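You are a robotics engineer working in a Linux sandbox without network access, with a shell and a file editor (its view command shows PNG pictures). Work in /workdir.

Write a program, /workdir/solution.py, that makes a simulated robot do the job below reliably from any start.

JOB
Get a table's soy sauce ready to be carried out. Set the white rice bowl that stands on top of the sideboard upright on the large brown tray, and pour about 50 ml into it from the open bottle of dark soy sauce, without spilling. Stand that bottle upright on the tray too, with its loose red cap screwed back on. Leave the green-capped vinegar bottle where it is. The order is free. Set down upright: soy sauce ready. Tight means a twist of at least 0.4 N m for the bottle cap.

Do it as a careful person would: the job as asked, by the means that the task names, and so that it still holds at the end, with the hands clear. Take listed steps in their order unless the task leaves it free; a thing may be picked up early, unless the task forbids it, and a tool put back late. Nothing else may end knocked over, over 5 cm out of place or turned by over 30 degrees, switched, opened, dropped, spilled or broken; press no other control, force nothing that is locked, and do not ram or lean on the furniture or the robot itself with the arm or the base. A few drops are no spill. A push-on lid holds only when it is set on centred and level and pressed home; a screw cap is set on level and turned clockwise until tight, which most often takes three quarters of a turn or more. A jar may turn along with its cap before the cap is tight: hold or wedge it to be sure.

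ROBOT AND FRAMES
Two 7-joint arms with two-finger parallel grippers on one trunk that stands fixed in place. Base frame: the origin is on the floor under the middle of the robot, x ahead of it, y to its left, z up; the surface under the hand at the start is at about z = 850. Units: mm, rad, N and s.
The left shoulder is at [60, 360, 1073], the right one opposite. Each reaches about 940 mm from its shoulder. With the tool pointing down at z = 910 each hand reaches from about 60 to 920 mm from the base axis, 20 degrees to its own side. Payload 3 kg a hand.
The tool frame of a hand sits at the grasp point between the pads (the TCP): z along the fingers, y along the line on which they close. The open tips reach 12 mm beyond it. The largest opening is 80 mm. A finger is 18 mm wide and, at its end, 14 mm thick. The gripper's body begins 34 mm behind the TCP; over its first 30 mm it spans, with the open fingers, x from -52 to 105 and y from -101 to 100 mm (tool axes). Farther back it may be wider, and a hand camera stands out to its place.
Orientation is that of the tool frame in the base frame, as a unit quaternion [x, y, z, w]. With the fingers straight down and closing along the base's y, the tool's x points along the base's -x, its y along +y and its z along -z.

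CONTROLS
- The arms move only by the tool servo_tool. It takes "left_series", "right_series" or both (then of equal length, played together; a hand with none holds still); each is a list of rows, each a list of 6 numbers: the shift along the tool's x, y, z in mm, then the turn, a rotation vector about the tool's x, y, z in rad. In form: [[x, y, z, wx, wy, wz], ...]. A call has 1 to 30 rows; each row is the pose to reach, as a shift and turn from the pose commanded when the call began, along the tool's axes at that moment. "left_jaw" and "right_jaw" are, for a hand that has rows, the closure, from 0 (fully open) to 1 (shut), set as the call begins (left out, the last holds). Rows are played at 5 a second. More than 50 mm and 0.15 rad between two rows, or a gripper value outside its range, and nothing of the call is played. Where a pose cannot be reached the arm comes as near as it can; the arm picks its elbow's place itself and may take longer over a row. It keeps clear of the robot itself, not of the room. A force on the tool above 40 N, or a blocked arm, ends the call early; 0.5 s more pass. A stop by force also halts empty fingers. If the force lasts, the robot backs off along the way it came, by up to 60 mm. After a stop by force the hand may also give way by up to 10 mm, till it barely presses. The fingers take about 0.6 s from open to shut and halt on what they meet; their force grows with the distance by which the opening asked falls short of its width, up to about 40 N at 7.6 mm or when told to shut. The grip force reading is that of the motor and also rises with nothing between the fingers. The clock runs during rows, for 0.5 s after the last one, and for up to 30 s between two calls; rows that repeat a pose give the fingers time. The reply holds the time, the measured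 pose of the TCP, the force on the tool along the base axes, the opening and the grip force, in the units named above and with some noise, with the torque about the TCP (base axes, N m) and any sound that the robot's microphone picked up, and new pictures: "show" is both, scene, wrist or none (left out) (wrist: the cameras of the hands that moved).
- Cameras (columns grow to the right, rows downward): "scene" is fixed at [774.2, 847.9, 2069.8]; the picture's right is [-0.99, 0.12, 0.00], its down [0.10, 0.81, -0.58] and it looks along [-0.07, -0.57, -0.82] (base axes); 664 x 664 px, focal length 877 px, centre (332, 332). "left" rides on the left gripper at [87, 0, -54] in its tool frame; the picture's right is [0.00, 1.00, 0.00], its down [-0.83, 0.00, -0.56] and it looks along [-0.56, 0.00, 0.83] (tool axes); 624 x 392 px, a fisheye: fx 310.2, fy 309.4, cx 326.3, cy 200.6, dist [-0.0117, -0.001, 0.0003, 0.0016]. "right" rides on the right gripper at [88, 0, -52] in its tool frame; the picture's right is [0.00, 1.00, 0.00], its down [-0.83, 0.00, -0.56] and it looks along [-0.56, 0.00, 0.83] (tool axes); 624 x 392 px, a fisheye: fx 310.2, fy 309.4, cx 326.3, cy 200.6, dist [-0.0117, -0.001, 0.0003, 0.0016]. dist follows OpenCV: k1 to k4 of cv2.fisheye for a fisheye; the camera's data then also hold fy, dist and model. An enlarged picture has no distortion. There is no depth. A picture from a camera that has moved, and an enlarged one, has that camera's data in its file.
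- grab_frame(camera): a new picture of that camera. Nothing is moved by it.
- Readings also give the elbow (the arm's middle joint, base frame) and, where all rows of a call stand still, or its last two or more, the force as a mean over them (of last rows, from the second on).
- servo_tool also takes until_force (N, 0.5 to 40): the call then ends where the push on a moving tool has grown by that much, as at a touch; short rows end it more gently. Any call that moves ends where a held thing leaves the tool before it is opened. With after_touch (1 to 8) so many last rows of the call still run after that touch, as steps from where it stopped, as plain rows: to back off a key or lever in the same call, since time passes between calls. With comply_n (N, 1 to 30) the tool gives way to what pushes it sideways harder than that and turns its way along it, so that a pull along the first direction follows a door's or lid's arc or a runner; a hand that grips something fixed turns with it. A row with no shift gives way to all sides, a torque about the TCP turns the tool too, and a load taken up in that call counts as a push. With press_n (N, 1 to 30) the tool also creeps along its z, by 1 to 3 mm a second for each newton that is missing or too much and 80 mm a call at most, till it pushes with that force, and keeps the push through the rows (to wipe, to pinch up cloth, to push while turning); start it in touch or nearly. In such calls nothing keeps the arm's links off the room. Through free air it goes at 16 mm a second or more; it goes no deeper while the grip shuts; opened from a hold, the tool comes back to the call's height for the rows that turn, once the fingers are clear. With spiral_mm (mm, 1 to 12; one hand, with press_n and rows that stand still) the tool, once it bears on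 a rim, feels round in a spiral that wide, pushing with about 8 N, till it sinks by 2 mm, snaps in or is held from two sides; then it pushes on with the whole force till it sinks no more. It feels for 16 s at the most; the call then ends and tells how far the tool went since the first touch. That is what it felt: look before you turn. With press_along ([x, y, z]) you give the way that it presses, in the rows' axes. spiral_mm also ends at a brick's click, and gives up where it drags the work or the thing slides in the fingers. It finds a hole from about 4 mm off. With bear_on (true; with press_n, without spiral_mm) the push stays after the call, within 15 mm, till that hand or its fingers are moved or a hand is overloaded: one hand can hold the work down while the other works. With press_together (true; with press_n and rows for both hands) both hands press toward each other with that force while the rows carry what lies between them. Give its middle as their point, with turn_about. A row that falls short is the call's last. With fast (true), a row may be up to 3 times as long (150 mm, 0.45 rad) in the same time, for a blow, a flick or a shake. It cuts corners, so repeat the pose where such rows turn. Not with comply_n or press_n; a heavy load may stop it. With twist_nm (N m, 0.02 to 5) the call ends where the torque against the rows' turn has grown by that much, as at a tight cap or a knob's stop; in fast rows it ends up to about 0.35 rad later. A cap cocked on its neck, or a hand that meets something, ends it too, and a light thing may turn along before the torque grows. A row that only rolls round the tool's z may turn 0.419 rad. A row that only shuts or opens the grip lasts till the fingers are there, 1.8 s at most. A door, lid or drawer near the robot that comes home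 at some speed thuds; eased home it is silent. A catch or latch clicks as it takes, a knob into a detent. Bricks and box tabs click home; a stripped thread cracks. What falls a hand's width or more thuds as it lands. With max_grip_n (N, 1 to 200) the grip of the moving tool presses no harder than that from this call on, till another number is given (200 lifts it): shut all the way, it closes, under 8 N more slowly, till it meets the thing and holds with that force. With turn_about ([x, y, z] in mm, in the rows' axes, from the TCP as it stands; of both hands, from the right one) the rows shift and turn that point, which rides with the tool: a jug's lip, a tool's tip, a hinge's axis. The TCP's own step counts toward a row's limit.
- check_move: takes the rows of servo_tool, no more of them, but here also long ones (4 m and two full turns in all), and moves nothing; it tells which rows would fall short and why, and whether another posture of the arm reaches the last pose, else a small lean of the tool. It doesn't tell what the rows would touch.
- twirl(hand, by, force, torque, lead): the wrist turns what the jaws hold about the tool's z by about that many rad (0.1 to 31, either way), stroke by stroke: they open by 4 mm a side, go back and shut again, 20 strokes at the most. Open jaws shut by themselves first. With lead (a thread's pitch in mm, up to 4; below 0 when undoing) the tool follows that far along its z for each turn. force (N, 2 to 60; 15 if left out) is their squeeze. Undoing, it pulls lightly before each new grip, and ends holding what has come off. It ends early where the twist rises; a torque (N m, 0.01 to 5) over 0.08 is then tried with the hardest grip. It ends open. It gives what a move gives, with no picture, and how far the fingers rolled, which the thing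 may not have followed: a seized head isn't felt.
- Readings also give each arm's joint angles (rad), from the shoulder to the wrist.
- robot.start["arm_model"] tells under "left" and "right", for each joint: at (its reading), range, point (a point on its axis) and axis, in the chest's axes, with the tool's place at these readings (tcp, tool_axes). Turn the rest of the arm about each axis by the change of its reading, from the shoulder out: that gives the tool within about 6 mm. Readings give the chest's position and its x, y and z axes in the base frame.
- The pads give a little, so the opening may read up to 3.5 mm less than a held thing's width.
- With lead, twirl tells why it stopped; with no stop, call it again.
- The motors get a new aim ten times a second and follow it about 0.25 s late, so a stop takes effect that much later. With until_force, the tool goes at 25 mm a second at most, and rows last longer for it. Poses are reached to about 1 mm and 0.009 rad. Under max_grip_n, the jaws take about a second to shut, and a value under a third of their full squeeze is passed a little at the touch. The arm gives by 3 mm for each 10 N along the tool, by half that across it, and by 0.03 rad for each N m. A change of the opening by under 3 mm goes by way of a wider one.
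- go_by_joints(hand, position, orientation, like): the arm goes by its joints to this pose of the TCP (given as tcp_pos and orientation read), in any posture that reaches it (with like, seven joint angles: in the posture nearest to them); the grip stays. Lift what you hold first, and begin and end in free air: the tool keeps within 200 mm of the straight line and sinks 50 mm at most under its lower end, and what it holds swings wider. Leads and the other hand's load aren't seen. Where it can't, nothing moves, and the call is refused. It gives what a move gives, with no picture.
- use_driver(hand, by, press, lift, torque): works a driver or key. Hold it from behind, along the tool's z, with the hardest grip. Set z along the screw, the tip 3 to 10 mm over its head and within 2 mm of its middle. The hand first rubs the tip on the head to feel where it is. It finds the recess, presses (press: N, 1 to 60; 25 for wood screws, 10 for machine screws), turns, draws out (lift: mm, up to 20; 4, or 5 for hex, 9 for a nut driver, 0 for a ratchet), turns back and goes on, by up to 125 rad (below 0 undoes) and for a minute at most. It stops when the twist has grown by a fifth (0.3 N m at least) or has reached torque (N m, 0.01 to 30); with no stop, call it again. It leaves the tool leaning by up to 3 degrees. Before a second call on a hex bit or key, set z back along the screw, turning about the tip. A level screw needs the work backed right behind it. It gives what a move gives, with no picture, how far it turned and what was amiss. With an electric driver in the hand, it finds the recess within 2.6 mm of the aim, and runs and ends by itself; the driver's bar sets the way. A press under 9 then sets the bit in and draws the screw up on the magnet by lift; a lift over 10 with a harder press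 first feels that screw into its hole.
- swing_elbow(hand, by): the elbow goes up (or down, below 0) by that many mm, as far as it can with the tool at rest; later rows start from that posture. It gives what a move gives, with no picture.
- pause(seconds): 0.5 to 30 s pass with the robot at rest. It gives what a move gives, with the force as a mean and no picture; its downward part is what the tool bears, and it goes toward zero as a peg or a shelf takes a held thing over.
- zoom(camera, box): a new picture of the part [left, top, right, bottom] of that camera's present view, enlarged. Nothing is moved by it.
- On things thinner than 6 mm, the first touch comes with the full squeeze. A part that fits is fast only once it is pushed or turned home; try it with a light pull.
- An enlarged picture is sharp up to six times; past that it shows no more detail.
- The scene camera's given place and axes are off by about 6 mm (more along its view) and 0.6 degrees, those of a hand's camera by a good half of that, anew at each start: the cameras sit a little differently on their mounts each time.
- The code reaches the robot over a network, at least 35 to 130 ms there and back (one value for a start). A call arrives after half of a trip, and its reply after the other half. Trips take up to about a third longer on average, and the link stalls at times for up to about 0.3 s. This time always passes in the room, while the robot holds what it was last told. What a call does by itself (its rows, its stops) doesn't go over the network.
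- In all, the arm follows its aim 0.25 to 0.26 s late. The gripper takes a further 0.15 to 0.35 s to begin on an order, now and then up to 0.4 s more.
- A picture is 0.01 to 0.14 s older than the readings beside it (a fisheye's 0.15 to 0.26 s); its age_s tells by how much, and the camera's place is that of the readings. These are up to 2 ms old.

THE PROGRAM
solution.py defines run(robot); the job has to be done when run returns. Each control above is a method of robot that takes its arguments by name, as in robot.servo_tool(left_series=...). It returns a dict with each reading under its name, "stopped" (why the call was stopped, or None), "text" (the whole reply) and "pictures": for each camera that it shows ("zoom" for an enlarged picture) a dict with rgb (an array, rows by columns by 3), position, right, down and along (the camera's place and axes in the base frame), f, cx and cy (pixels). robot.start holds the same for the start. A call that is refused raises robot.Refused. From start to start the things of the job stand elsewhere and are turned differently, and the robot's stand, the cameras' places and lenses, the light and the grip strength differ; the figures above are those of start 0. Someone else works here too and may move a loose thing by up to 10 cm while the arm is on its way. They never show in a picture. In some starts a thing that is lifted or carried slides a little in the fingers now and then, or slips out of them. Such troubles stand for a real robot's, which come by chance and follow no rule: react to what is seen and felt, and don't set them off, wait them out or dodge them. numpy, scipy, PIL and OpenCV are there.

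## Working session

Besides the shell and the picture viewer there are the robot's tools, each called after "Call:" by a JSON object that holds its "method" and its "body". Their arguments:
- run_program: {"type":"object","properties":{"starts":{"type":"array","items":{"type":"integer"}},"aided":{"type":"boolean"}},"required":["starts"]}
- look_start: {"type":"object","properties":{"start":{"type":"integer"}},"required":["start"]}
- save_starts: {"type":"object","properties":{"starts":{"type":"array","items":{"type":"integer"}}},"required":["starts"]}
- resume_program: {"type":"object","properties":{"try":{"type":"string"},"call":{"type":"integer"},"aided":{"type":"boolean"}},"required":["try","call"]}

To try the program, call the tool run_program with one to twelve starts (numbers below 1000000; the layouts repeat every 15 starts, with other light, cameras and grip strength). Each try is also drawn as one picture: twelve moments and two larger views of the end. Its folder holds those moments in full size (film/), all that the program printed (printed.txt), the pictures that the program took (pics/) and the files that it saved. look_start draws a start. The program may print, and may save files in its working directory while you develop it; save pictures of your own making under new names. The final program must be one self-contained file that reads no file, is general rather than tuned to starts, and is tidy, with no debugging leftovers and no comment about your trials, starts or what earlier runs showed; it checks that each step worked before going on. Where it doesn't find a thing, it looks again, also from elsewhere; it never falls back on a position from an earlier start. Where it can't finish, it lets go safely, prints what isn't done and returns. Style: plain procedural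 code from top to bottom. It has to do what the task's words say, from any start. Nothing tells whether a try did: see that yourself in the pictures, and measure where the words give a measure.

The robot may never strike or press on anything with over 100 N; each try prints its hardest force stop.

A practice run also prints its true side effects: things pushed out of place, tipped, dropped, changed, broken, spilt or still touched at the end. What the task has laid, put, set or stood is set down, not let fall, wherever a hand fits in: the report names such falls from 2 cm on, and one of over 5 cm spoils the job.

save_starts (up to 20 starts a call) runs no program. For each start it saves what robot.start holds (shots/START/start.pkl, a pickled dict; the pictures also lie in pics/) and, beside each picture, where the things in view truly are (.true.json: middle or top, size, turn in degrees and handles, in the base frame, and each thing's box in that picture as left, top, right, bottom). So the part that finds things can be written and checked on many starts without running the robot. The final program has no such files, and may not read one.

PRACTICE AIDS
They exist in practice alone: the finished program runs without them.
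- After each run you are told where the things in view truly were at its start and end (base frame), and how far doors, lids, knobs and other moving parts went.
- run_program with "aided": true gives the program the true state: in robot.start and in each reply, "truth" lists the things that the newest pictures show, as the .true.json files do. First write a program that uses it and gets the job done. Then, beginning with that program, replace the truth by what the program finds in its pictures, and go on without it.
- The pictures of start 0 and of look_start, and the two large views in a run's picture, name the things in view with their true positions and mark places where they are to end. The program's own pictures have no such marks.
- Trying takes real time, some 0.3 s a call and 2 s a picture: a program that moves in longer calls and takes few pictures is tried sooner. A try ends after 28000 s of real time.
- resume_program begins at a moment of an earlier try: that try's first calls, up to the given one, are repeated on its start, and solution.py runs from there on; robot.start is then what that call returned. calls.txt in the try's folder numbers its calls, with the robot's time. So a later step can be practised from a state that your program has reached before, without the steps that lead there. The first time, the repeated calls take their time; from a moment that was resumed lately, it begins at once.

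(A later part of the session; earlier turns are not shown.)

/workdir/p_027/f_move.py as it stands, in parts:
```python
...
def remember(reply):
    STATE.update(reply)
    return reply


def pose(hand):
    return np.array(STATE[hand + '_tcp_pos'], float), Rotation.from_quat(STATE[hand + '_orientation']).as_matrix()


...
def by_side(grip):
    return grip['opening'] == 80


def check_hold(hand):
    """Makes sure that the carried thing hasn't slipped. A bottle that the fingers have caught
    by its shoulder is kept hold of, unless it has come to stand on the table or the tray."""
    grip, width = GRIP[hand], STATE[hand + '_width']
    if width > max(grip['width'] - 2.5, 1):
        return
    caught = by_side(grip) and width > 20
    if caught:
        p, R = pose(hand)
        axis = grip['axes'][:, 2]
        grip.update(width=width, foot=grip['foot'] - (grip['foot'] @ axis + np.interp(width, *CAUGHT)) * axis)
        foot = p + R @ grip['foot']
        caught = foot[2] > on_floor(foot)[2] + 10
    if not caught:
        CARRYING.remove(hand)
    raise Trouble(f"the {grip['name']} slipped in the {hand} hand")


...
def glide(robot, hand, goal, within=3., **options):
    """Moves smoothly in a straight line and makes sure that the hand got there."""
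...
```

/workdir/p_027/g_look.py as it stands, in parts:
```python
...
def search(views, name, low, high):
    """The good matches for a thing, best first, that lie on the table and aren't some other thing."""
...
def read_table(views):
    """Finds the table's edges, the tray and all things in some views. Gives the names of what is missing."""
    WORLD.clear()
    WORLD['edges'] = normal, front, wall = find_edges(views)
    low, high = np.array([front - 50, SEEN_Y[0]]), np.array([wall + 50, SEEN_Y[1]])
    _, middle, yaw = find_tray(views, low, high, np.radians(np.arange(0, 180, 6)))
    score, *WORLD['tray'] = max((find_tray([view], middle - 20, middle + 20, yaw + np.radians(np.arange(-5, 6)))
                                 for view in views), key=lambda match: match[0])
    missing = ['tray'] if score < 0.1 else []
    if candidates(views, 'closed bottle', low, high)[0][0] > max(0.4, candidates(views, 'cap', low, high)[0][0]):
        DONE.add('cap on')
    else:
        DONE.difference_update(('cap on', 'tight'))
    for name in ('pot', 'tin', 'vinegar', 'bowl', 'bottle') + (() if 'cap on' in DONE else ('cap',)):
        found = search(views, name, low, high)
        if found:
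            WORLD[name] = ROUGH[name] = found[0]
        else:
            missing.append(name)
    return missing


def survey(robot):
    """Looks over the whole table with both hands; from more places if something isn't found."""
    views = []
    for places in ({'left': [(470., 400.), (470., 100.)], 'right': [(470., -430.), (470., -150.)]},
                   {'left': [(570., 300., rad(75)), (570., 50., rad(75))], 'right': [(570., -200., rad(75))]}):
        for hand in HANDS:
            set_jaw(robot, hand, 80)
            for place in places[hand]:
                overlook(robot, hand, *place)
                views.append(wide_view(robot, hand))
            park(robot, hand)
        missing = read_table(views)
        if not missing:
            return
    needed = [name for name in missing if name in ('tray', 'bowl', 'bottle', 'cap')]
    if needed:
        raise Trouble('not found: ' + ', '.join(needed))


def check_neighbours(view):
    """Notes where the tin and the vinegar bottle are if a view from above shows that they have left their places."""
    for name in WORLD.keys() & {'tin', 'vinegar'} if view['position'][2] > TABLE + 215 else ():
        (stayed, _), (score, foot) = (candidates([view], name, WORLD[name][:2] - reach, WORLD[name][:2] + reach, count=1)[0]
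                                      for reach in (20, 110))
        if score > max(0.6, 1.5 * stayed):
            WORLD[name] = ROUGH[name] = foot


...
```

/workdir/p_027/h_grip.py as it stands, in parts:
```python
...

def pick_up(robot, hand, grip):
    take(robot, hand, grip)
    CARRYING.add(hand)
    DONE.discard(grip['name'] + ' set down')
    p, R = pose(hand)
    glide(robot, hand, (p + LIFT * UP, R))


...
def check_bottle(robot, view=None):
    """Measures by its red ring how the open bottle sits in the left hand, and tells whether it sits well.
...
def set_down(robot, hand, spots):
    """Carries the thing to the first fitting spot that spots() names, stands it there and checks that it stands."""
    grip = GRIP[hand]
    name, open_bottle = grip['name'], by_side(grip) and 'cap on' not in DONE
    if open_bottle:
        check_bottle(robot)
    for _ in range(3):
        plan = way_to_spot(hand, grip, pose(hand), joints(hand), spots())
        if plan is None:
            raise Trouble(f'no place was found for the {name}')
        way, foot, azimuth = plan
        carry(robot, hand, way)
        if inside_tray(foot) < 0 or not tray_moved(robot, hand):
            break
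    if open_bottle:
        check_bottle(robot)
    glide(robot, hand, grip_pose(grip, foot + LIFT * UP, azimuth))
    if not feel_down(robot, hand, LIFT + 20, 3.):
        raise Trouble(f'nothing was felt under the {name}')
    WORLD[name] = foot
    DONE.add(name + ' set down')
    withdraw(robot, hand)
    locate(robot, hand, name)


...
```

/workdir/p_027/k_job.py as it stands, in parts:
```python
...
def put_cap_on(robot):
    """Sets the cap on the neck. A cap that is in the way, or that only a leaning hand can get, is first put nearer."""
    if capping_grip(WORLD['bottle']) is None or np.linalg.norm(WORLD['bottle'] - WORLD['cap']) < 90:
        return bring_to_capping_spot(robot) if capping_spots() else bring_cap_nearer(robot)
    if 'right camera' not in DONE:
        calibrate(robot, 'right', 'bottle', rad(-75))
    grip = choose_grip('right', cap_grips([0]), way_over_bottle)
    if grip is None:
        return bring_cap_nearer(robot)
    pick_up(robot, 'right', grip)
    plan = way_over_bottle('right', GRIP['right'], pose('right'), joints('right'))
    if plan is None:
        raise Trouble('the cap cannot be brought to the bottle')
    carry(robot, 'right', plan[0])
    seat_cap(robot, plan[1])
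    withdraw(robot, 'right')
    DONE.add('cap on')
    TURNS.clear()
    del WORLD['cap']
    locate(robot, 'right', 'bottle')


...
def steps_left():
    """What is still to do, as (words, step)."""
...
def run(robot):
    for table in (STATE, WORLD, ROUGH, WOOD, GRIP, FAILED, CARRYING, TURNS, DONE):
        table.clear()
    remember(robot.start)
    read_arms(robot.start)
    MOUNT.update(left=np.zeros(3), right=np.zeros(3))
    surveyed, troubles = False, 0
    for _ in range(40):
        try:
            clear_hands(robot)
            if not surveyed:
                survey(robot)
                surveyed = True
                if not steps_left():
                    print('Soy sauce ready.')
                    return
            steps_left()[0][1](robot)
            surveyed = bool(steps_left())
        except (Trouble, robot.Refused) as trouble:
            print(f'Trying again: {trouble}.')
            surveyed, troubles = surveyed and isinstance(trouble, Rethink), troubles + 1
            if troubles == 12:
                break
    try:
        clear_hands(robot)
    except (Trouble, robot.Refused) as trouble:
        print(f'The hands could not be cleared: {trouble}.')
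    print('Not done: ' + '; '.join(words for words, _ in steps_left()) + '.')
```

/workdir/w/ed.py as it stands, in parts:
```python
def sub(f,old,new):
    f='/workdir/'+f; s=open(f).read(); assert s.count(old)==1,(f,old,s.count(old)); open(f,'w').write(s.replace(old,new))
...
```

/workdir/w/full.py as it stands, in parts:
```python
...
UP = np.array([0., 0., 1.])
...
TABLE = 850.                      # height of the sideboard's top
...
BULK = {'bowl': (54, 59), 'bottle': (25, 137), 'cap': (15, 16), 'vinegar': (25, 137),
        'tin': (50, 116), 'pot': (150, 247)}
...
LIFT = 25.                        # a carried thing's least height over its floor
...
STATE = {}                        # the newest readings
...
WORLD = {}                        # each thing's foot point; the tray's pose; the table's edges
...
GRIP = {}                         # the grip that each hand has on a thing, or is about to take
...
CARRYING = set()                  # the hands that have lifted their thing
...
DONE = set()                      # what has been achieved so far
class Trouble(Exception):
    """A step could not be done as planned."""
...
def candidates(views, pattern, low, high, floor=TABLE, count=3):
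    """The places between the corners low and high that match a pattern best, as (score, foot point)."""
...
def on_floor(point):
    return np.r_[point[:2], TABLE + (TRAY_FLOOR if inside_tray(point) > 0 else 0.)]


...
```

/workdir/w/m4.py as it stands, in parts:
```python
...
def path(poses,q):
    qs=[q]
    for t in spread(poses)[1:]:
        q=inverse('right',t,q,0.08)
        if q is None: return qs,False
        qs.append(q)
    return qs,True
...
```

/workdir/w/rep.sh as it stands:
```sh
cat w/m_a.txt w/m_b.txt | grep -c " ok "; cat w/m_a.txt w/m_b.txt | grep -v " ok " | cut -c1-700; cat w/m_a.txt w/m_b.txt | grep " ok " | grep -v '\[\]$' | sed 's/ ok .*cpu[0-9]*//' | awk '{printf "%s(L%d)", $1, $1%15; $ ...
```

```bash
cd /workdir && cat > w/e1.py <<'EOF'
import sys
sys.path.insert(0,'w')
from ed import *
f='p/g_look.py'
sub(f,'''    if candidates(views, 'closed bottle', low, high)[0][0] > max(0.4, candidates(views, 'cap', low, high)[0][0]):
''','''    closed, loose = (candidates(views, pattern, low, high)[0][0] for pattern in ('closed bottle', 'cap'))
    if 'poured' in DONE and closed > max(0.4, loose):
''')
sub(f,'''        found = search(views, name, low, high)
''','''        found = search(views, name, low, high) or search(views[-3:], name, low, high)
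''')
sub(f,'''    """Looks over the whole table with both hands; from more places if something isn't found."""
''','''    """Looks over the whole table with both hands; also more steeply if something isn't found.
    The small cap may stay hidden behind a thing till that has been taken away."""
''')
sub(f,'''('tray', 'bowl', 'bottle', 'cap')]''','''('tray', 'bowl', 'bottle')]''')
sub(f,'''    """Notes where the tin and the vinegar bottle are if a view from above shows that they have left their places."""
    for name in WORLD.keys() & {'tin', 'vinegar'} if view['position'][2] > TABLE + 215 else ():
''','''    """Notes where the tin and the vinegar bottle are if a steep view shows that they have left their places."""
    for name in WORLD.keys() & {'tin', 'vinegar'}:
        sight = view['position'] - WORLD[name] - BULK[name][1] * UP
        if sight[2] < 0.5 * np.linalg.norm(sight):
            continue
''')
f='p/k_job.py'
sub(f,'''is first put nearer."""
''','''is first put nearer."""
    if 'cap' not in WORLD:
        raise Trouble('not found: cap')
''')
sub(f,'''            surveyed = bool(steps_left())
''','''            surveyed = bool(steps_left()) and ('cap' in WORLD or 'cap on' in DONE)
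''')
f='p/f_move.py'
sub(f,'''def check_hold(hand):
''','''def foot_height(hand):
    """How far the gripped thing's foot is above the table or the tray."""
    p, R = pose(hand)
    foot = p + R @ GRIP[hand]['foot']
    return (foot - on_floor(foot))[2]


def check_hold(hand):
''')
sub(f,'''        p, R = pose(hand)
        axis = grip['axes'][:, 2]
''','''        axis = grip['axes'][:, 2]
''')
sub(f,'''        foot = p + R @ grip['foot']
        caught = foot[2] > on_floor(foot)[2] + 10
    if not caught:
''','''    if not caught or foot_height(hand) < 10:
''')
f='p/h_grip.py'
sub(f,'''def pick_up(robot, hand, grip):
''','''def lift_clear(robot, hand):
    p, R = pose(hand)
    glide(robot, hand, (p + max(LIFT - foot_height(hand), 0) * UP, R))


def pick_up(robot, hand, grip):
''')
sub(f,'''    p, R = pose(hand)
    glide(robot, hand, (p + LIFT * UP, R))
''','''    lift_clear(robot, hand)
''')
sub(f,'''    grip = GRIP[hand]
    name, open_bottle = grip['name'], by_side(grip) and 'cap on' not in DONE
    if open_bottle:
        check_bottle(robot)
    for _ in range(3):
''','''    def check_slide():
        if by_side(grip) and 'cap on' not in DONE:
            check_bottle(robot)
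            if foot_height(hand) < 4:
                CARRYING.remove(hand)
                raise Trouble('the bottle has slid down through the fingers')

    grip, name = GRIP[hand], GRIP[hand]['name']
    check_slide()
    lift_clear(robot, hand)
    for _ in range(3):
''')
sub(f,'''    if open_bottle:
        check_bottle(robot)
    glide''','''    check_slide()
    glide''')
EOF
python3 w/e1.py && bash w/build.sh w/dev.py && grep -n "slip\|stopped\|seat\|Trying" runs/027_start107/log.txt | head -40; sed -n 1,60p w/mock.py
```

```text
1535 solution.py
12:[28 t72]   stopped: stopped in row 18 (left hand): the force on the tool changed by as much as was asked; the commanded pose now l
13:[28 t72]     carry left bowl tcp [685.0, 350.1, 906.7] w 2.9 gf 38.7 F [0.3, 0.1, 0.7] M [0.0, -0.01, -0.01] rows 30 ["stopped in row 18 (left hand): the force on the tool changed by as much as was asked; the commanded pose now lies on the row's line, as far along as the tool got"]
26:[57 t118] seat left bottle share 0.97 shift [-0.4  1.8 -1.2] foot [549.1  18.3 874.5] est tilt 0.3 err [-1.9 -0.7] tilt 1 w 49.1
28:[58 t118]   stopped: stopped in row 5 (left hand): the force on the tool changed by as much as was asked; the commanded pose now li
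29:[58 t118]     carry left bottle tcp [569.1, 76.0, 941.2] w 50.0 gf 0.1 F [-0.7, 0.1, -0.6] M [0.01, 0.02, 0.02] rows 28 ["stopped in row 5 (left hand): the force on the tool changed by as much as was asked; the commanded pose now lies on the row's line, as far along as the tool got"]
30:[58 t122] Trying again: the left hand was stopped: stopped in row 5 (left hand): the force on the tool changed by as much as was asked; the commanded pose now lies on the row's line, as far along as the tool got.
31:[59 t122] seat left bottle share 0.95 shift [-23.4  -0.7   7.6] foot [568.7  72.9 849.7] est tilt 1.9 err [-0.3 -5.1] tilt 0 w 50.0
33:[60 t122]   stopped: stopped in row 3 (left hand): the force on the tool changed by as much as was asked; the commanded pose now li
34:[60 t122]     carry left bottle tcp [565.0, 79.6, 941.8] w 45.0 gf 37.1 F [-1.0, -0.1, 1.3] M [-0.07, 0.06, 0.01] rows 4 ["stopped in row 3 (left hand): the force on the tool changed by as much as was asked; the commanded pose now lies on the row's line, as far along as the tool got"]
35:[60 t124] Trying again: the bottle slipped in the left hand.
43:[89 t174] seat left bottle share 0.98 shift [-0.6  2.3 -1.5] foot [559.9  80.5 874.6] est tilt 0.7 err [-2.1 -1.5] tilt 1 w 48.8
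47:[91 t197] seat left bottle share 0.97 shift [ 0.7 -0.9 -0.2] foot [685.8 518.7 942.2] est tilt 53.8 err [-1.2 52.7] tilt 54 w 48.8
86:[112 t252] seat left bottle share 0.97 shift [-0.7  0.2  0.7] foot [683.2 416.7 920.4] est tilt 0.4 err [-0.8 -0.3] tilt 0 w 48.9
90:[115 t281] seat left bottle share 0.97 shift [ 0.1  0.2 -0.2] foot [ 572.6 -199.4  875.3] est tilt 0.2 err [-1.4 -1.4] tilt 0 w 48.9
91:[116 t281]   stopped: stopped in row 19 (left hand): the force on the tool changed by as much as was asked; the commanded pose now l
92:[116 t281]     carry left bottle tcp [574.4, -198.0, 916.1] w 48.9 gf 38.0 F [0.0, -0.1, -0.3] M [-0.02, 0.0, 0.02] rows 30 ["stopped in row 19 (left hand): the force on the tool changed by as much as was asked; the commanded pose now lies on the row's line, as far along as the tool got"]
109:[153 t347] seat right cap share 1.00 shift [-2.3  0.4  0.3] foot [ 573.3 -195.4 1011.4] est tilt 0.2 err [-0.7  1.6] tilt 0 w 28.8
113:[157 t351]   stopped: stopped in row 24 (right hand): the force on the tool changed by as much as was asked; the commanded pose now 
114:[157 t351]     carry right cap tcp [575.6, -199.9, 989.5] w 28.8 gf 38.9 F [0.4, 1.0, 0.7] M [-0.03, 0.0, -0.01] rows 30 ["stopped in row 24 (right hand): the force on the tool changed by as much as was asked; the commanded pose now lies on the row's line, as far along as the tool got"]
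124:[198 t418]   stopped: stopped in row 5 (right hand): the torque grew by the amount asked; the commanded pose is now the measured one
141:[231 t482]   stopped: stopped in row 18 (left hand): the force on the tool changed by as much as was asked; the commanded pose now l
142:[231 t482]     carry left bottle tcp [682.8, 260.7, 984.0] w 29.0 gf 38.4 F [0.2, 0.3, -2.0] M [0.01, 0.01, 0.02] rows 30 ["stopped in row 18 (left hand): the force on the tool changed by as much as was asked; the commanded pose now lies on the row's line, as far along as the tool got"]
"""Kinematic mock: checks planning and flow without the simulator."""
import pickle,sys,time,copy
sys.path.insert(0,'w'); from lay import lay
exec(open('w/full.py').read())
np.set_printoptions(precision=0,suppress=True,linewidth=220)
VERB='-v' in sys.argv
class Robot:
    class Refused(Exception): pass
    def __init__(s,start,T):
        read_arms(start); s.T=T; s.q={h:np.array(start[h+'_joint angles']) for h in HANDS}; s.w={h:80. for h in HANDS}; s.t=0; s.held={}; s.start=dict(start); s.start.update(s.reply()); s.minroom=99; s.turn=0; s.qm=9; s.calls=0
    def reply(s,stopped=None):
        r=dict(t=s.t,stopped=stopped,left_moment=[0,0,-max(0,(getattr(s,'turn',0)-5.7)*2.3)],right_moment=[0,0,max(0,(getattr(s,'turn',0)-5.7)*2.3)],pictures={'left':None})
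        for h in HANDS:
            p,R=forward(h,s.q[h])[:2]; r.update({h+'_tcp_pos':p,h+'_orientation':Rotation.from_matrix(R).as_quat(),h+'_joint angles':s.q[h],h+'_width':s.w[h]})
        return r
    def servo_tool(s,left_series=None,right_series=None,left_jaw=None,right_jaw=None,until_force=None,twist_nm=None,show=None):
        s.calls+=1
        h='left' if left_series else 'right'; rows=np.array(left_series or right_series); jaw=left_jaw if h=='left' else right_jaw
        d=np.diff(np.r_[np.zeros((1,6)),rows],axis=0)
        assert len(rows)<=30 and np.linalg.norm(d[:,:3],axis=1).max()<=50 and np.linalg.norm(d[:,3:],axis=1).max()<=0.15+(0.26 if abs(d[:,:5]).max()<1e-3 else 0),(len(rows),d)
        if jaw is not None:
            s.w[h]=80*(1-jaw); s.held.pop(h,None)
            if jaw==1:
                g=GRIP[h]; s.w[h]=g['width']; s.held[h]=g
        p0,R0=forward(h,s.q[h])[:2]; s.t+=0.5
        for row,dd in zip(rows,d):
            s.t+=0.2; tg=(p0+R0@row[:3],R0@rotation(row[3:])); q=inverse(h,tg,s.q[h],0.01)
            if q is None: print('   UNREACHED',h,tg[0]); continue
            s.q[h]=q; s.qm=min(s.qm,(q-ARM[h]['limits'][0]).min(),(ARM[h]['limits'][1]-q).min())
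            if h in CARRYING:
                g=s.held[h]; f=tg[0]+tg[1]@g['foot']; s.T[g['name']]=f
                floor=on_floor(f)[2]
                if g['name']=='cap' and np.linalg.norm((f-s.T['bottle'])[:2])<3: floor=TABLE+SEATED-16
                if until_force and f[2]<=floor: return s.reply('touch')
            if h=='right' and h in s.held and 'cap on' in DONE:
                s.turn+=dd[5]
                if twist_nm and s.turn>5.8: return s.reply('twist')
        return s.reply()
    def go_by_joints(s,hand,position,orientation,like):
        s.calls+=1; s.q[hand]=np.array(like); s.t+=3; return s.reply()
def trial(T,start):
    R=Robot(start,T); G=globals(); log=[]
    G['wide_view']=lambda robot,hand:None
    def rt(views):
        WORLD.clear(); WORLD.update({k:v for k,v in T.items() if not(k=='cap' and 'cap on' in DONE)})
        for k in BULK:
            if k in WORLD: WORLD[k]=on_floor(WORLD[k])
        return []
    def loc(robot,hand,name):
        WORLD[name]=on_floor(T[name]); return WORLD[name],dict(axes=pose(hand)[1].T)
    G.update(read_table=rt,locate=loc,tray_moved=lambda *a:False,check_bottle=lambda *a:True,check_cap=lambda *a:True,make_view=lambda *a:None)
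    vol=[0]
    def rb(robot,view,az):
        tilt=math.degrees(math.acos((pose('left')[1]@GRIP['left']['axes'])[2,2])); vol[0]=max(vol[0],(tilt-83)*6); return vol[0]
    G['read_bowl']=rb
    def tk(robot,hand,grip):
        at=grip_pose(grip,WORLD[grip['name']])
        log.append('%s %s@%d,%d az%d p%d r%d'%(hand[0].upper(),grip['name'],*WORLD[grip['name']][:2],math.degrees(grip['azimuth']),round(math.degrees(math.atan2(-at[1][2,2],at[1][:,2]@heading(grip['azimuth'])))),room(hand,way_out(grip,at),hand_shape(grip['opening']),grip['name'])))
        return take0(robot,hand,grip)
    G['take']=tk
```

```bash
cd /workdir && (OMP_NUM_THREADS=1 python3 w/m6.py $(seq 0 2 28) > w/m_a.txt & OMP_NUM_THREADS=1 python3 w/m6.py $(seq 1 2 29) > w/m_b.txt; wait); bash w/rep.sh | tail -8
```

```text
30
17(L2) ['the cap has to be gripped another way.']
18(L3) ['the cap has to be gripped another way.']
```

Call:
{"method": "run_program", "body": {"starts": [125,123,127,107,119,122], "aided": true}}

```text
start 125: the program ran to its end; ended at 426 s after 214 calls; force stops 0; side effects: none; picture: runs/028_start125/film.png
truly, at the start (base frame, mm): rice bowl middle [526.0, -68.0, 879.0], turned -163.0 degrees; tray top [665.0, 437.0, 854.0], turned -81.0 degrees; soy sauce bottle middle [751.0, 147.0, 916.0], turned 95.0 degrees; bottle cap middle [750.0, -143.0, 978.0], turned 90.0 degrees; cooking pot lid middle [721.0, -420.0, 1065.0], turned -90.0 degrees; vinegar bottle middle [750.0, -143.0, 916.0], turned 90.0 degrees; lid middle [828.0, -30.0, 957.0], turned -95.0 degrees; electric cooking pot plug middle [938.0, -260.0, 1020.0], turned -90.0 degrees; bottle cap middle [670.0, -23.0, 858.0], turned 90.0 degrees; canteen tray middle [665.0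, 437.0, 861.0], turned -81.0 degrees; tea tin middle [828.0, -30.0, 906.0], turned -95.0 degrees; electric cooking pot middle [721.0, -420.0, 945.0], turned -90.0 degrees; electric cooking pot heat dial middle [591.0, -420.0, 902.0], turned to 210.0 degrees (shut 210.0, open 0.0); electric cooking pot cord middle [884.0, -306.0, 883.0]
truly, at the end (base frame, mm): rice bowl middle [657.0, 396.0, 883.0], turned -162.0 degrees; tray top [665.0, 437.0, 854.0], turned -81.0 degrees; soy sauce bottle middle [605.0, 302.0, 920.0], turned 54.0 degrees; bottle cap middle [605.0, 302.0, 983.0], turned -46.0 degrees; cooking pot lid middle [721.0, -420.0, 1065.0], turned -90.0 degrees; electric cooking pot heat dial middle [591.0, -420.0, 902.0], turned to 210.0 degrees (shut 210.0, open 0.0)
truly, parts that move: electric cooking pot heat dial turns from 210 (shut) to 0 (open) degrees: 210 at the start, 210 to 210 on the way, 210 at the end; top left sideboard drawer slides from 0 (shut) to 388 (open) mm: 0 at the start, 0 to 0 on the way, 0 at the end; top right sideboard drawer slides from 0 (shut) to 388 (open) mm: 0 at the start, 0 to 0 on the way, 0 at the end
[81 t187] The bowl holds about 52 ml.
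[214 t426] Soy sauce ready.

start 123: the program ran to its end; ended at 473 s after 242 calls; force stops 0; side effects: none; picture: runs/028_start123/film.png
truly, at the start (base frame, mm): rice bowl middle [673.0, -221.0, 879.0], turned 154.0 degrees; tray top [766.0, 232.0, 854.0], turned 1.0 degrees; soy sauce bottle middle [646.0, 10.0, 916.0], turned 46.0 degrees; electric cooking pot heat dial middle [691.0, -470.0, 902.0], turned to 210.0 degrees (shut 210.0, open 0.0); cooking pot lid middle [821.0, -470.0, 1065.0], turned -90.0 degrees; canteen tray middle [766.0, 232.0, 861.0], turned 1.0 degrees; bottle cap middle [893.0, -230.0, 978.0], turned 90.0 degrees; electric cooking pot middle [821.0, -470.0, 945.0], turned -90.0 degrees
truly, at the end (base frame, mm): rice bowl middle [678.0, 261.0, 883.0], turned 147.0 degrees; tray top [766.0, 232.0, 854.0], turned 1.0 degrees; soy sauce bottle middle [638.0, 158.0, 920.0], turned 53.0 degrees
truly, parts that move: electric cooking pot heat dial turns from 210 (shut) to 0 (open) degrees: 210 at the start, 210 to 210 on the way, 210 at the end; top left sideboard drawer slides from 0 (shut) to 388 (open) mm: 0 at the start, 0 to 0 on the way, 0 at the end; top right sideboard drawer slides from 0 (shut) to 388 (open) mm: 0 at the start, 0 to 0 on the way, 0 at the end
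[80 t196] The bowl holds about 52 ml.
[107 t252] Trying again: the cap has to be gripped another way.
[242 t473] Soy sauce ready.

start 127: the program ran to its end; ended at 423 s after 217 calls; force stops 0; side effects: none; picture: runs/028_start127/film.png
truly, at the start (base frame, mm): rice bowl middle [546.0, -191.0, 879.0], turned 140.0 degrees; tray top [692.0, 358.0, 854.0], turned 112.0 degrees; soy sauce bottle middle [702.0, -36.0, 916.0], turned 141.0 degrees; bottle cap middle [750.0, -249.0, 978.0], turned 90.0 degrees; cooking pot lid middle [721.0, -520.0, 1065.0], turned -90.0 degrees; vinegar bottle middle [750.0, -249.0, 916.0], turned 90.0 degrees; electric cooking pot heat dial middle [591.0, -520.0, 902.0], turned to 210.0 degrees (shut 210.0, open 0.0); bottle cap middle [670.0, -129.0, 858.0], turned 90.0 degrees; lid middle [828.0, -130.0, 957.0], turned -95.0 degrees; electric cooking pot middle [721.0, -520.0, 945.0], turned -90.0 degrees; canteen tray middle [692.0, 358.0, 861.0], turned 112.0 degrees; tea tin middle [828.0, -130.0, 906.0], turned -95.0 degrees; electric cooking pot plug middle [938.0, -360.0, 1020.0], turned -90.0 degrees
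truly, at the end (base frame, mm): rice bowl middle [660.0, 403.0, 883.0], turned 143.0 degrees; tray top [692.0, 358.0, 854.0], turned 112.0 degrees; soy sauce bottle middle [677.0, 220.0, 920.0], turned 170.0 degrees; cooking pot lid middle [721.0, -520.0, 1065.0], turned -90.0 degrees; electric cooking pot heat dial middle [591.0, -520.0, 902.0], turned to 210.0 degrees (shut 210.0, open 0.0)
truly, parts that move: electric cooking pot heat dial turns from 210 (shut) to 0 (open) degrees: 210 at the start, 210 to 210 on the way, 210 at the end; top left sideboard drawer slides from 0 (shut) to 388 (open) mm: 0 at the start, 0 to 0 on the way, 0 at the end; kettle switch turns from 0 (shut) to 14 (open) degrees: 0 at the start, 0 to 0 on the way, 0 at the end
[84 t193] The bowl holds about 51 ml.
[217 t423] Soy sauce ready.

start 107: the program ran to its end; ended at 583 s after 309 calls; force stops 0; side effects: none; picture: runs/028_start107/film.png
truly, at the start (base frame, mm): rice bowl middle [545.0, -153.0, 879.0], turned -95.0 degrees; tray top [712.0, 381.0, 854.0], turned 79.0 degrees; soy sauce bottle middle [552.0, 20.0, 916.0], turned -44.0 degrees; bottle cap middle [858.0, -230.0, 978.0], turned 90.0 degrees; lid middle [878.0, -80.0, 957.0], turned -95.0 degrees; bottle cap middle [778.0, -110.0, 858.0], turned 90.0 degrees; vinegar bottle middle [858.0, -230.0, 916.0], turned 90.0 degrees; cooking pot lid middle [771.0, -470.0, 1065.0], turned -90.0 degrees; tea tin middle [878.0, -80.0, 906.0], turned -95.0 degrees; electric cooking pot heat dial middle [641.0, -470.0, 902.0], turned to 210.0 degrees (shut 210.0, open 0.0); electric cooking pot plug middle [988.0, -310.0, 1020.0], turned -90.0 degrees; electric cooking pot middle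 [771.0, -470.0, 945.0], turned -90.0 degrees; canteen tray middle [712.0, 381.0, 861.0], turned 79.0 degrees
truly, at the end (base frame, mm): rice bowl middle [684.0, 398.0, 883.0], turned -108.0 degrees; tray top [712.0, 381.0, 854.0], turned 79.0 degrees; soy sauce bottle middle [635.0, 269.0, 920.0], turned -64.0 degrees; bottle cap middle [635.0, 269.0, 983.0], turned -56.0 degrees
truly, parts that move: electric cooking pot heat dial turns from 210 (shut) to 0 (open) degrees: 210 at the start, 210 to 210 on the way, 210 at the end; top left sideboard drawer slides from 0 (shut) to 388 (open) mm: 0 at the start, 0 to 0 on the way, 0 at the end; top right sideboard drawer slides from 0 (shut) to 388 (open) mm: 0 at the start, 0 to 0 on the way, 0 at the end
[20 t33]   JUMP bowl [545.0, -153.0, 879.0] -> [583.0, -98.0, 879.0] tilt 0
[21 t35]   JUMP bowl [583.0, -98.0, 879.0] -> [587.0, -92.0, 879.0] tilt 0
[22 t35] Trying again: the bowl has been moved.
[81 t154] Trying again: the left hand was stopped: stopped in row 3 (left hand): the force on the tool changed by as much as was asked; the commanded pose now lies on the row's line, as far along as t
[82 t154] Trying again: the bottle has slid down through the fingers.
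[112 t203] Trying again: the left hand was stopped: stopped in row 3 (left hand): the force on the tool changed by as much as was asked; the commanded pose now lies on the row's line, as far along as 
[170 t333] The bowl holds about 51 ml.
[309 t583] Soy sauce ready.

start 119: the program ran to its end; ended at 522 s after 290 calls; force stops 0; side effects: none; picture: runs/028_start119/film.png
truly, at the start (base frame, mm): rice bowl middle [682.0, -231.0, 879.0], turned 17.0 degrees; tray top [757.0, 260.0, 854.0], turned -90.0 degrees; soy sauce bottle middle [532.0, 126.0, 916.0], turned 45.0 degrees; bottle cap middle [829.0, -230.0, 978.0], turned 90.0 degrees; electric cooking pot heat dial middle [641.0, -470.0, 902.0], turned to 210.0 degrees (shut 210.0, open 0.0); cooking pot lid middle [771.0, -470.0, 1065.0], turned -90.0 degrees; canteen tray middle [757.0, 260.0, 861.0], turned -90.0 degrees; bottle cap middle [749.0, -110.0, 858.0], turned 90.0 degrees
truly, at the end (base frame, mm): rice bowl middle [724.0, 354.0, 883.0], turned 14.0 degrees; tray top [757.0, 260.0, 854.0], turned -90.0 degrees; soy sauce bottle middle [697.0, 139.0, 920.0], turned 51.0 degrees
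truly, parts that move: electric cooking pot heat dial turns from 210 (shut) to 0 (open) degrees: 210 at the start, 210 to 210 on the way, 210 at the end; top left sideboard drawer slides from 0 (shut) to 388 (open) mm: 0 at the start, 0 to 0 on the way, 0 at the end; top right sideboard drawer slides from 0 (shut) to 388 (open) mm: 0 at the start, 0 to 0 on the way, 0 at the end
[62 t111] Trying again: the bottle slipped in the left hand.
[90 t155] Trying again: the bottle slipped in the left hand.
[142 t273] The bowl holds about 52 ml.
[290 t522] Soy sauce ready.

start 122: the program ran to its end; ended at 496 s after 257 calls; force stops 0; side effects: none; picture: runs/028_start122/film.png
truly, at the start (base frame, mm): rice bowl middle [545.0, -153.0, 879.0], turned -96.0 degrees; tray top [712.0, 381.0, 854.0], turned 78.0 degrees; soy sauce bottle middle [552.0, 20.0, 916.0], turned -44.0 degrees; bottle cap middle [858.0, -230.0, 978.0], turned 90.0 degrees; lid middle [878.0, -80.0, 957.0], turned -95.0 degrees; bottle cap middle [778.0, -110.0, 858.0], turned 90.0 degrees; vinegar bottle middle [858.0, -230.0, 916.0], turned 90.0 degrees; cooking pot lid middle [771.0, -470.0, 1065.0], turned -90.0 degrees; canteen tray middle [712.0, 381.0, 861.0], turned 78.0 degrees; tea tin middle [878.0, -80.0, 906.0], turned -95.0 degrees; electric cooking pot heat dial middle [641.0, -470.0, 902.0], turned to 210.0 degrees (shut 210.0, open 0.0); electric cooking pot plug middle [988.0, -310.0, 1020.0], turned -90.0 degrees; electric cooking pot middle [771.0, -470.0, 945.0], turned -90.0 degrees
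truly, at the end (base frame, mm): rice bowl middle [675.0, 386.0, 883.0], turned -95.0 degrees; tray top [712.0, 381.0, 854.0], turned 78.0 degrees; soy sauce bottle middle [639.0, 266.0, 920.0], turned -40.0 degrees; bottle cap middle [639.0, 266.0, 983.0], turned -117.0 degrees
truly, parts that move: electric cooking pot heat dial turns from 210 (shut) to 0 (open) degrees: 210 at the start, 210 to 210 on the way, 210 at the end; top left sideboard drawer slides from 0 (shut) to 388 (open) mm: 0 at the start, 0 to 0 on the way, 0 at the end; top right sideboard drawer slides from 0 (shut) to 388 (open) mm: 0 at the start, 0 to 0 on the way, 0 at the end
[85 t199] The bowl holds about 52 ml.
[257 t496] Soy sauce ready.
```

```bash
cd /workdir && awk -F'[][ ]' '$2>=105 && $2<=150' runs/028_start107/log.txt | cut -c1-260; echo; grep -n "table\|JUMP\|==" runs/028_start125/log.txt | cut -c1-250; echo; grep -n "slip\|stopped\|seat\|Trying\|carry left bottle" runs/028_start119/log.txt | cut -c1-220 | head -24
```

```text
[107 t194] locate left bottle [557.5  37.8 849.4] share 1.00 err [-0.5 -2.2] tilt 0
[109 t199] took left bottle w 49.5 F [0.2, -0.6, 0.6]
[110 t199]     carry left bottle tcp [556.7, 39.8, 940.6] w 49.5 gf 39.0 F [0.2, -0.2, -3.2] M [0.01, 0.0, 0.01] rows 3 []
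[111 t200] seat left bottle share 0.98 shift [-0.5  1.7 -0.7] foot [555.4  37.7 874.3] est tilt 0.2 err [-1.6 -1.3] tilt 0 w 49.5
[111 t200] carry plan bottle [556.7  39.8 940.6] [686.7 418.7 988.3] [941, 941, 941, 941, 941, 957, 957, 957, 957, 957, 957, 957, 973, 973, 989, 1005, 1005, 1005, 1005, 1005, 1005, 1005, 988]
[112 t200]   stopped: stopped in row 3 (left hand): the force on the tool changed by as much as was asked; the commanded pose now li
[112 t200]     carry left bottle tcp [564.6, 65.3, 940.3] w 48.8 gf 36.6 F [0.2, -0.6, -2.7] M [0.0, 0.0, -0.06] rows 27 ["stopped in row 3 (left hand): the force on the tool changed by as much as was asked; the commanded pose now lies on the row's line, as fa
[112 t203] Trying again: the left hand was stopped: stopped in row 3 (left hand): the force on the tool changed by as much as was asked; the commanded pose now lies on the row's line, as far along as the tool got.
[113 t203] seat left bottle share 0.98 shift [-1.6 -0.3  0.3] foot [563.6  63.4 872.4] est tilt 0.1 err [-1.4 -1.6] tilt 1 w 48.8
[113 t203] carry plan bottle [564.6  65.3 940.3] [564.8  61.9 942.9] [940, 940, 943]
[114 t203]     carry left bottle tcp [565.2, 61.7, 943.3] w 48.8 gf 36.3 F [-0.6, 0.6, -2.4] M [0.0, -0.01, -0.02] rows 3 []
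[115 t205] seat left bottle share 0.98 shift [-0.  -0.1  0.1] foot [564.9  59.8 875.4] est tilt 0.3 err [-0.1 -2.2] tilt 1 w 48.8
[116 t205]   stopped: stopped in row 20 (left hand): the force on the tool changed by as much as was asked; the commanded pose now l
[116 t205]     carry left bottle tcp [565.7, 61.5, 917.6] w 48.8 gf 36.7 F [-1.0, -0.6, -0.5] M [-0.04, 0.01, -0.04] rows 30 ["stopped in row 20 (left hand): the force on the tool changed by as much as was asked; the commanded pose now lies on the row's line, 
[116 t210] felt True foot [565.5  59.6 849.7] F [-1.0, -0.6, -0.5]
[120 t212] locate left bottle [565.3  59.8 849.1] share 1.00 err [-0.7 -2.2] tilt 0
[135 t234] table [] edges (np.float64(496.0), np.float64(994.0)) tray [710. 376.] 78 err [-2. -5.] tilt 0 | bowl [684. 394.] err [ 0. -4.] tilt; bottle [563.  60.] err [-3. -2.] tilt; cap [ 773. -114.] err [-5. -4.] tilt; vinegar [ 850. -232.] err [-8. -2.] ti
[135 t234] == pour_sauce
[135 t234] take left bottle az -57
[140 t245] locate left bottle [566.5  61.  847.8] share 1.00 err [ 0.5 -1. ] tilt 0
[143 t248] locate left bottle [565.6  59.5 849.2] share 1.00 err [-0.4 -2.5] tilt 0
[146 t254] took left bottle w 49.5 F [0.8, 0.3, -0.5]
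[147 t254]     carry left bottle tcp [565.2, 61.4, 941.0] w 49.5 gf 39.0 F [0.1, -0.2, -2.2] M [0.02, 0.04, 0.03] rows 3 []
[148 t255] seat left bottle share 0.97 shift [-0.4  1.3 -0.5] foot [564.7  59.8 874.7] est tilt 0.2 err [-0.3 -2.2] tilt 0 w 49.5
[148 t255] carry plan bottle [565.2  61.4 941. ] [685.3 414.8 988.4] [941, 941, 941, 941, 957, 957, 957, 957, 957, 957, 965, 973, 981, 1005, 1005, 1005, 1005, 1005, 1005, 1005, 988]
[149 t255]     carry left bottle tcp [684.5, 413.8, 990.2] w 49.5 gf 38.5 F [0.1, -0.2, -3.1] M [0.01, -0.01, 0.04] rows 26 []
[150 t273]     carry left bottle tcp [685.9, 464.4, 980.3] w 49.5 gf 38.5 F [0.6, 0.5, -2.3] M [-0.03, -0.01, -0.02] rows 26 []
[150 t279] seat left bottle share 0.97 shift [ 1.  -0.4  0.1] foot [685.2 516.4 940.7] est tilt 53.7 err [-0.8 52.4] tilt 54 w 49.5
[150 t279] pour tilt 53.7 vol 0.0 share 0.72 [684.3 396.9 854.4] true tilt 54

1:[14 t19] table [] edges (np.float64(446.0), np.float64(942.0)) tray [660. 436.] 99 err [-5. -1.] tilt 0 | bowl [523. -71.] err [-3. -3.] tilt; bottle [747. 144.] err [-4. -3.] tilt; cap [669. -27.] err [-1. -4.] tilt; vinegar [ 749. -148.] err [-1.
2:[14 t19] == bring_bowl
16:[34 t77] == pour_sauce
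80:[93 t226] == put_cap_on
100:[129 t283] == tighten_cap
106:[144 t302] == screw_cap
112:[182 t367] == bring_bottle
125:[214 t426] table [] edges (np.float64(446.0), np.float64(944.0)) tray [664. 432.] 99 err [-1. -5.] tilt 0 | bowl [652. 394.] err [-5. -2.] tilt; bottle [603. 300.] err [-2. -2.] tilt; vinegar [ 749. -145.] err [-1. -2.] tilt; tin [828. -33.] err 

12:[30 t65]   stopped: stopped in row 19 (left hand): the force on the tool changed by as much as was asked; the commanded pose now l
13:[30 t65]     carry left bowl tcp [711.6, 399.7, 906.1] w 4.4 gf 39.1 F [-0.2, 0.6, -0.3] M [0.0, -0.02, -0.01] rows 30 ["stopped in row 19 (left hand): the force on the tool changed by as much as was asked; the comman
25:[60 t108]     carry left bottle tcp [531.9, 126.3, 941.1] w 49.3 gf 0.0 F [0.0, -1.0, 0.3] M [0.02, -0.04, -0.01] rows 3 []
26:[61 t109] seat left bottle share 0.41 shift [ 0.8  0.1 -0.4] foot [533.  124.9 876.4] est tilt 0.4 err [-1.  -1.1] tilt 4 w 49.3
28:[62 t109]   stopped: stopped in row 2 (left hand): the force on the tool changed by as much as was asked; the commanded pose now li
29:[62 t109]     carry left bottle tcp [531.9, 126.4, 942.5] w 45.8 gf 38.1 F [0.7, 0.3, 0.9] M [0.0, -0.03, -0.01] rows 22 ["stopped in row 2 (left hand): the force on the tool changed by as much as was asked; the comma
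30:[62 t111] Trying again: the bottle slipped in the left hand.
37:[90 t154]     carry left bottle tcp [534.6, 125.2, 941.4] w 45.9 gf 29.8 F [0.1, -0.2, 1.3] M [-0.05, -0.05, 0.01] rows 3 []
38:[90 t155] Trying again: the bottle slipped in the left hand.
45:[119 t197]     carry left bottle tcp [533.0, 125.6, 940.8] w 49.1 gf 39.7 F [-1.1, -0.3, -2.5] M [0.0, -0.03, -0.01] rows 3 []
46:[120 t198] seat left bottle share 0.39 shift [-0.2  0.5 -1. ] foot [533.2 124.8 874.9] est tilt 0.2 err [ 0.2 -1.2] tilt 0 w 49.1
48:[121 t198]     carry left bottle tcp [724.5, 375.1, 987.4] w 49.1 gf 40.1 F [0.1, 0.6, -2.2] M [0.03, -0.02, -0.02] rows 23 []
49:[122 t214]     carry left bottle tcp [723.5, 423.9, 980.7] w 49.1 gf 40.0 F [0.4, 0.3, -1.6] M [-0.03, 0.0, 0.01] rows 26 []
50:[122 t219] seat left bottle share 0.98 shift [ 0.9 -0.5  0.4] foot [723.4 475.8 941.2] est tilt 53.9 err [ 0.4 52.8] tilt 54 w 49.1
52:[123 t219]     carry left bottle tcp [723.8, 428.9, 944.8] w 49.1 gf 40.0 F [-0.8, 0.5, -2.1] M [-0.04, 0.01, 0.0] rows 15 []
54:[124 t223]     carry left bottle tcp [724.8, 431.3, 944.8] w 49.1 gf 40.7 F [-0.2, 0.6, -2.0] M [-0.06, 0.0, -0.04] rows 8 []
56:[125 t225]     carry left bottle tcp [724.6, 429.6, 944.6] w 49.1 gf 40.1 F [-0.4, 0.5, -2.0] M [-0.07, -0.02, -0.02] rows 8 []
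58:[126 t228]     carry left bottle tcp [724.8, 430.3, 944.8] w 49.1 gf 39.6 F [0.0, 1.1, -2.3] M [-0.06, -0.03, 0.02] rows 8 []
60:[127 t230]     carry left bottle tcp [724.5, 430.0, 946.5] w 49.1 gf 39.6 F [-0.1, 0.0, -2.4] M [0.02, 0.0, 0.0] rows 8 []
62:[128 t232]     carry left bottle tcp [724.4, 430.8, 946.9] w 49.1 gf 40.0 F [-0.4, -0.7, -2.1] M [-0.03, 0.0, 0.01] rows 9 []
64:[129 t235]     carry left bottle tcp [724.7, 429.3, 943.2] w 49.1 gf 39.8 F [0.2, -0.2, -1.8] M [-0.03, 0.01, 0.01] rows 14 []
65:[130 t238]     carry left bottle tcp [724.5, 430.1, 943.6] w 49.1 gf 40.2 F [-0.2, 1.0, -2.2] M [-0.03, -0.01, 0.03] rows 2 []
67:[131 t239]     carry left bottle tcp [724.6, 429.0, 944.0] w 49.1 gf 39.8 F [0.5, 0.3, -1.6] M [-0.03, -0.01, 0.02] rows 2 []
69:[132 t240]     carry left bottle tcp [724.8, 430.4, 945.7] w 49.1 gf 40.0 F [0.2, -0.4, -2.6] M [-0.05, -0.01, -0.03] rows 12 []
```

```bash
cd /workdir && cat > w/e2.py <<'EOF'
import sys
sys.path.insert(0,'w')
from ed import *
f='p/f_move.py'
sub(f,'''def check_hold(hand):
    """Makes sure that the carried thing hasn't slipped. A bottle that the fingers have caught
    by its shoulder is kept hold of, unless it has come to stand on the table or the tray."""
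''','''def check_hold(robot, hand):
    """Makes sure that the carried thing hasn't slipped; fingers that have lost their hold first shut anew. A bottle
    that they have caught by its shoulder is kept hold of, unless it has come to stand on the table or the tray."""
    if STATE[hand + '_grasp_force'] < 10:
        remember(robot.pause(seconds=2))
''')
sub(f,'''        check_hold(hand)
''','''        check_hold(robot, hand)
''')
EOF
python3 w/e2.py && sed -i "s/h+'_width':s.w\[h\]})/h+'_width':s.w[h],h+'_grasp_force':38.})/" w/mock.py && bash w/build.sh w/dev.py && head -12 runs/027_start125/log.txt | cut -c1-200; sed -n 18,32p runs/027_start125/calls.txt | cut -c1-120
```

```text
1537 solution.py
[14 t18] table [] edges (np.float64(446.0), np.float64(942.0)) tray [664. 432.] 99 err [-1. -5.] tilt 0 | bowl [523. -71.] err [-3. -3.] tilt; bottle [747. 144.] err [-4. -3.] tilt; cap [669. -27.] er
[14 t18] == bring_bowl
[14 t18] take left bowl az 180
[19 t30] locate left bowl [524.6 -69.6 850.2] share 1.00 err [-1.4 -1.6] tilt 0
[20 t30]   JUMP bowl [526.0, -68.0, 879.0] -> [610.0, -31.0, 879.0] tilt 0
[22 t32] Trying again: the bowl is not standing where it was.
[37 t53] table ['cap'] edges (np.float64(446.0), np.float64(944.0)) tray [664. 432.] 99 err [-1. -5.] tilt 0 | bowl [607. -35.] err [-3. -4.] tilt; bottle [750. 144.] err [-1. -3.] tilt; vinegar [ 749
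[47 t72] table ['cap'] edges (np.float64(446.0), np.float64(944.0)) tray [664. 432.] 99 err [-1. -5.] tilt 0 | bowl [607. -35.] err [-3. -4.] tilt; bottle [750. 144.] err [-1. -3.] tilt; vinegar [ 749
[47 t72] Trying again: not found: cap.
[59 t95] table ['cap'] edges (np.float64(446.0), np.float64(942.0)) tray [664. 432.] 99 err [-1. -5.] tilt 0 | bowl [607. -35.] err [-3. -4.] tilt; bottle [747. 144.] err [-4. -3.] tilt; vinegar [ 749
[69 t114] table ['cap'] edges (np.float64(446.0), np.float64(942.0)) tray [664. 432.] 99 err [-1. -5.] tilt 0 | bowl [607. -35.] err [-3. -4.] tilt; bottle [747. 144.] err [-4. -3.] tilt; vinegar [ 74
[69 t114] Trying again: not found: cap.
18 30.4 s grab_frame
19 30.6 s zoom
20 32.5 s servo_tool
21 32.7 s grab_frame
22 32.9 s zoom
23 34.8 s servo_tool
24 36.3 s servo_tool
25 39.2 s go_by_joints
26 40.4 s servo_tool
27 42.0 s go_by_joints
28 42.1 s grab_frame
29 44.1 s go_by_joints
30 44.2 s grab_frame
31 46.5 s go_by_joints
32 47.3 s servo_tool
```

Call:
{"method": "resume_program", "body": {"try": "027_start125", "call": 27, "aided": true}}

```text
start 125: the program ran to its end; ended at 614 s after 305 calls; force stops 0; side effects: none; picture: runs/029_start125/film.png
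truly, at the start (base frame, mm): rice bowl middle [526.0, -68.0, 879.0], turned -163.0 degrees; tray top [665.0, 437.0, 854.0], turned -81.0 degrees; soy sauce bottle middle [751.0, 147.0, 916.0], turned 95.0 degrees; bottle cap middle [750.0, -143.0, 978.0], turned 90.0 degrees; cooking pot lid middle [721.0, -420.0, 1065.0], turned -90.0 degrees; vinegar bottle middle [750.0, -143.0, 916.0], turned 90.0 degrees; lid middle [828.0, -30.0, 957.0], turned -95.0 degrees; electric cooking pot plug middle [938.0, -260.0, 1020.0], turned -90.0 degrees; bottle cap middle [670.0, -23.0, 858.0], turned 90.0 degrees; canteen tray middle [665.0, 437.0, 861.0], turned -81.0 degrees; tea tin middle [828.0, -30.0, 906.0], turned -95.0 degrees; electric cooking pot middle [721.0, -420.0, 945.0], turned -90.0 degrees; electric cooking pot heat dial middle [591.0, -420.0, 902.0], turned to 210.0 degrees (shut 210.0, open 0.0); electric cooking pot cord middle [884.0, -306.0, 883.0]
truly, at the end (base frame, mm): rice bowl middle [656.0, 396.0, 883.0], turned -163.0 degrees; tray top [665.0, 437.0, 854.0], turned -81.0 degrees; soy sauce bottle middle [607.0, 301.0, 920.0], turned 85.0 degrees; bottle cap middle [607.0, 301.0, 983.0], turned -45.0 degrees; cooking pot lid middle [721.0, -420.0, 1065.0], turned -90.0 degrees; electric cooking pot heat dial middle [591.0, -420.0, 902.0], turned to 210.0 degrees (shut 210.0, open 0.0)
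truly, parts that move: electric cooking pot heat dial turns from 210 (shut) to 0 (open) degrees: 210 at the start, 210 to 210 on the way, 210 at the end; top left sideboard drawer slides from 0 (shut) to 388 (open) mm: 0 at the start, 0 to 0 on the way, 0 at the end; top right sideboard drawer slides from 0 (shut) to 388 (open) mm: 0 at the start, 0 to 0 on the way, 0 at the end
[77 t190] Trying again: the bottle slipped in the left hand.
[108 t239] Trying again: the bottle slipped in the left hand.
[160 t358] The bowl holds about 51 ml.
[305 t614] Soy sauce ready.
```

```bash
cd /workdir && grep -n "table\|JUMP\|==\|slip\|gf [0-9]\.\|Trying" runs/029_start125/log.txt | cut -c1-230; awk -F'[][ ]' '($2>=72 && $2<=80) || ($2>=104 && $2<=110)' runs/029_start125/log.txt | cut -c1-200
```

```text
1:[13 t62] table ['cap'] edges (np.float64(446.0), np.float64(942.0)) tray [660. 436.] 99  | bowl [607. -35.] err [-3. -4.] tilt; bottle [750. 144.] err [-1. -3.] tilt; vinegar [ 749. -148.] ; tin [828. -33.] ; pot [ 718. -425.] 
2:[23 t81] table ['cap'] edges (np.float64(446.0), np.float64(942.0)) tray [660. 432.] 99 err [-5. -5.] tilt 0 | bowl [607. -35.] err [-3. -4.] tilt; bottle [750. 144.] err [-1. -3.] tilt; vinegar [ 749. -145.] err [-1. -2.] tilt;
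3:[23 t81] == bring_bowl
16:[54 t152] table [] edges (np.float64(446.0), np.float64(942.0)) tray [664. 432.] 99 err [-1. -5.] tilt 0 | bowl [655. 394.] err [-1. -2.] tilt; bottle [747. 141.] err [-4. -6.] tilt; cap [669. -27.] err [-1. -4.] tilt; vinegar 
17:[54 t152] == pour_sauce
27:[77 t190] Trying again: the bottle slipped in the left hand.
28:[94 t215] table [] edges (np.float64(446.0), np.float64(942.0)) tray [660. 436.] 99 err [-5. -1.] tilt 0 | bowl [655. 394.] err [-1. -2.] tilt; bottle [747. 144.] err [-3. -3.] tilt; cap [669. -27.] err [-1. -4.] tilt; vinegar 
29:[94 t215] == pour_sauce
38:[107 t234]     carry left bottle tcp [740.1, 167.0, 945.7] w 49.1 gf 0.0 F [0.0, 0.3, 0.4] M [0.04, 0.02, 0.0] rows 21 ["stopped in row 3 (left hand): the force on the tool changed by as much as was asked; the commanded pose no
39:[108 t239] Trying again: the bottle slipped in the left hand.
40:[125 t265] table [] edges (np.float64(446.0), np.float64(942.0)) tray [660. 436.] 99 err [-5. -1.] tilt 0 | bowl [655. 394.] err [-1. -2.] tilt; bottle [741. 162.] err [-3. -4.] tilt; cap [669. -27.] err [-1. -4.] tilt; vinegar
41:[125 t265] == pour_sauce
100:[173 t399] == put_cap_on
122:[212 t461] == tighten_cap
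128:[229 t482] == screw_cap
134:[273 t556] == bring_bottle
147:[305 t614] table [] edges (np.float64(446.0), np.float64(944.0)) tray [664. 436.] 99 err [-1. -1.] tilt 0 | bowl [652. 397.] err [-4.  1.] tilt; bottle [606. 297.] err [-1. -4.] tilt; vinegar [ 749. -145.] err [-1. -2.] tilt; 
[73 t182] locate left bottle [750.7 145.8 849.5] share 1.00 err [-0.3 -1.2] tilt 0
[76 t188] took left bottle w 48.6 F [1.0, 0.2, -0.1]
[77 t188]     carry left bottle tcp [748.6, 148.6, 944.0] w 45.1 gf 25.6 F [0.8, 0.1, 0.9] M [-0.03, -0.08, 0.05] rows 3 []
[77 t190] Trying again: the bottle slipped in the left hand.
[104 t233] took left bottle w 48.1 F [-0.1, 0.1, 1.0]
[105 t233]     carry left bottle tcp [747.4, 148.0, 945.4] w 48.1 gf 40.9 F [0.3, -0.4, -2.5] M [0.0, 0.01, 0.01] rows 3 []
[106 t234] seat left bottle share 0.93 shift [-0.3  1.6 -0.8] foot [748.7 145.2 875.4] est tilt 0.2 err [-1.3 -0.8] tilt 0 w 48.1
[106 t234] carry plan bottle [747.4 148.  945.4] [656.6 416.8 992. ] [945, 945, 961, 961, 961, 961, 961, 969, 993, 1001, 1001, 1001, 1001, 1001, 1001, 1001, 992]
[107 t234]   stopped: stopped in row 3 (left hand): the force on the tool changed by as much as was asked; the commanded pose now li
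[107 t234]     carry left bottle tcp [740.1, 167.0, 945.7] w 49.1 gf 0.0 F [0.0, 0.3, 0.4] M [0.04, 0.02, 0.0] rows 21 ["stopped in row 3 (left hand): the force on the tool changed by as much as was a
[108 t239] Trying again: the bottle slipped in the left hand.
```

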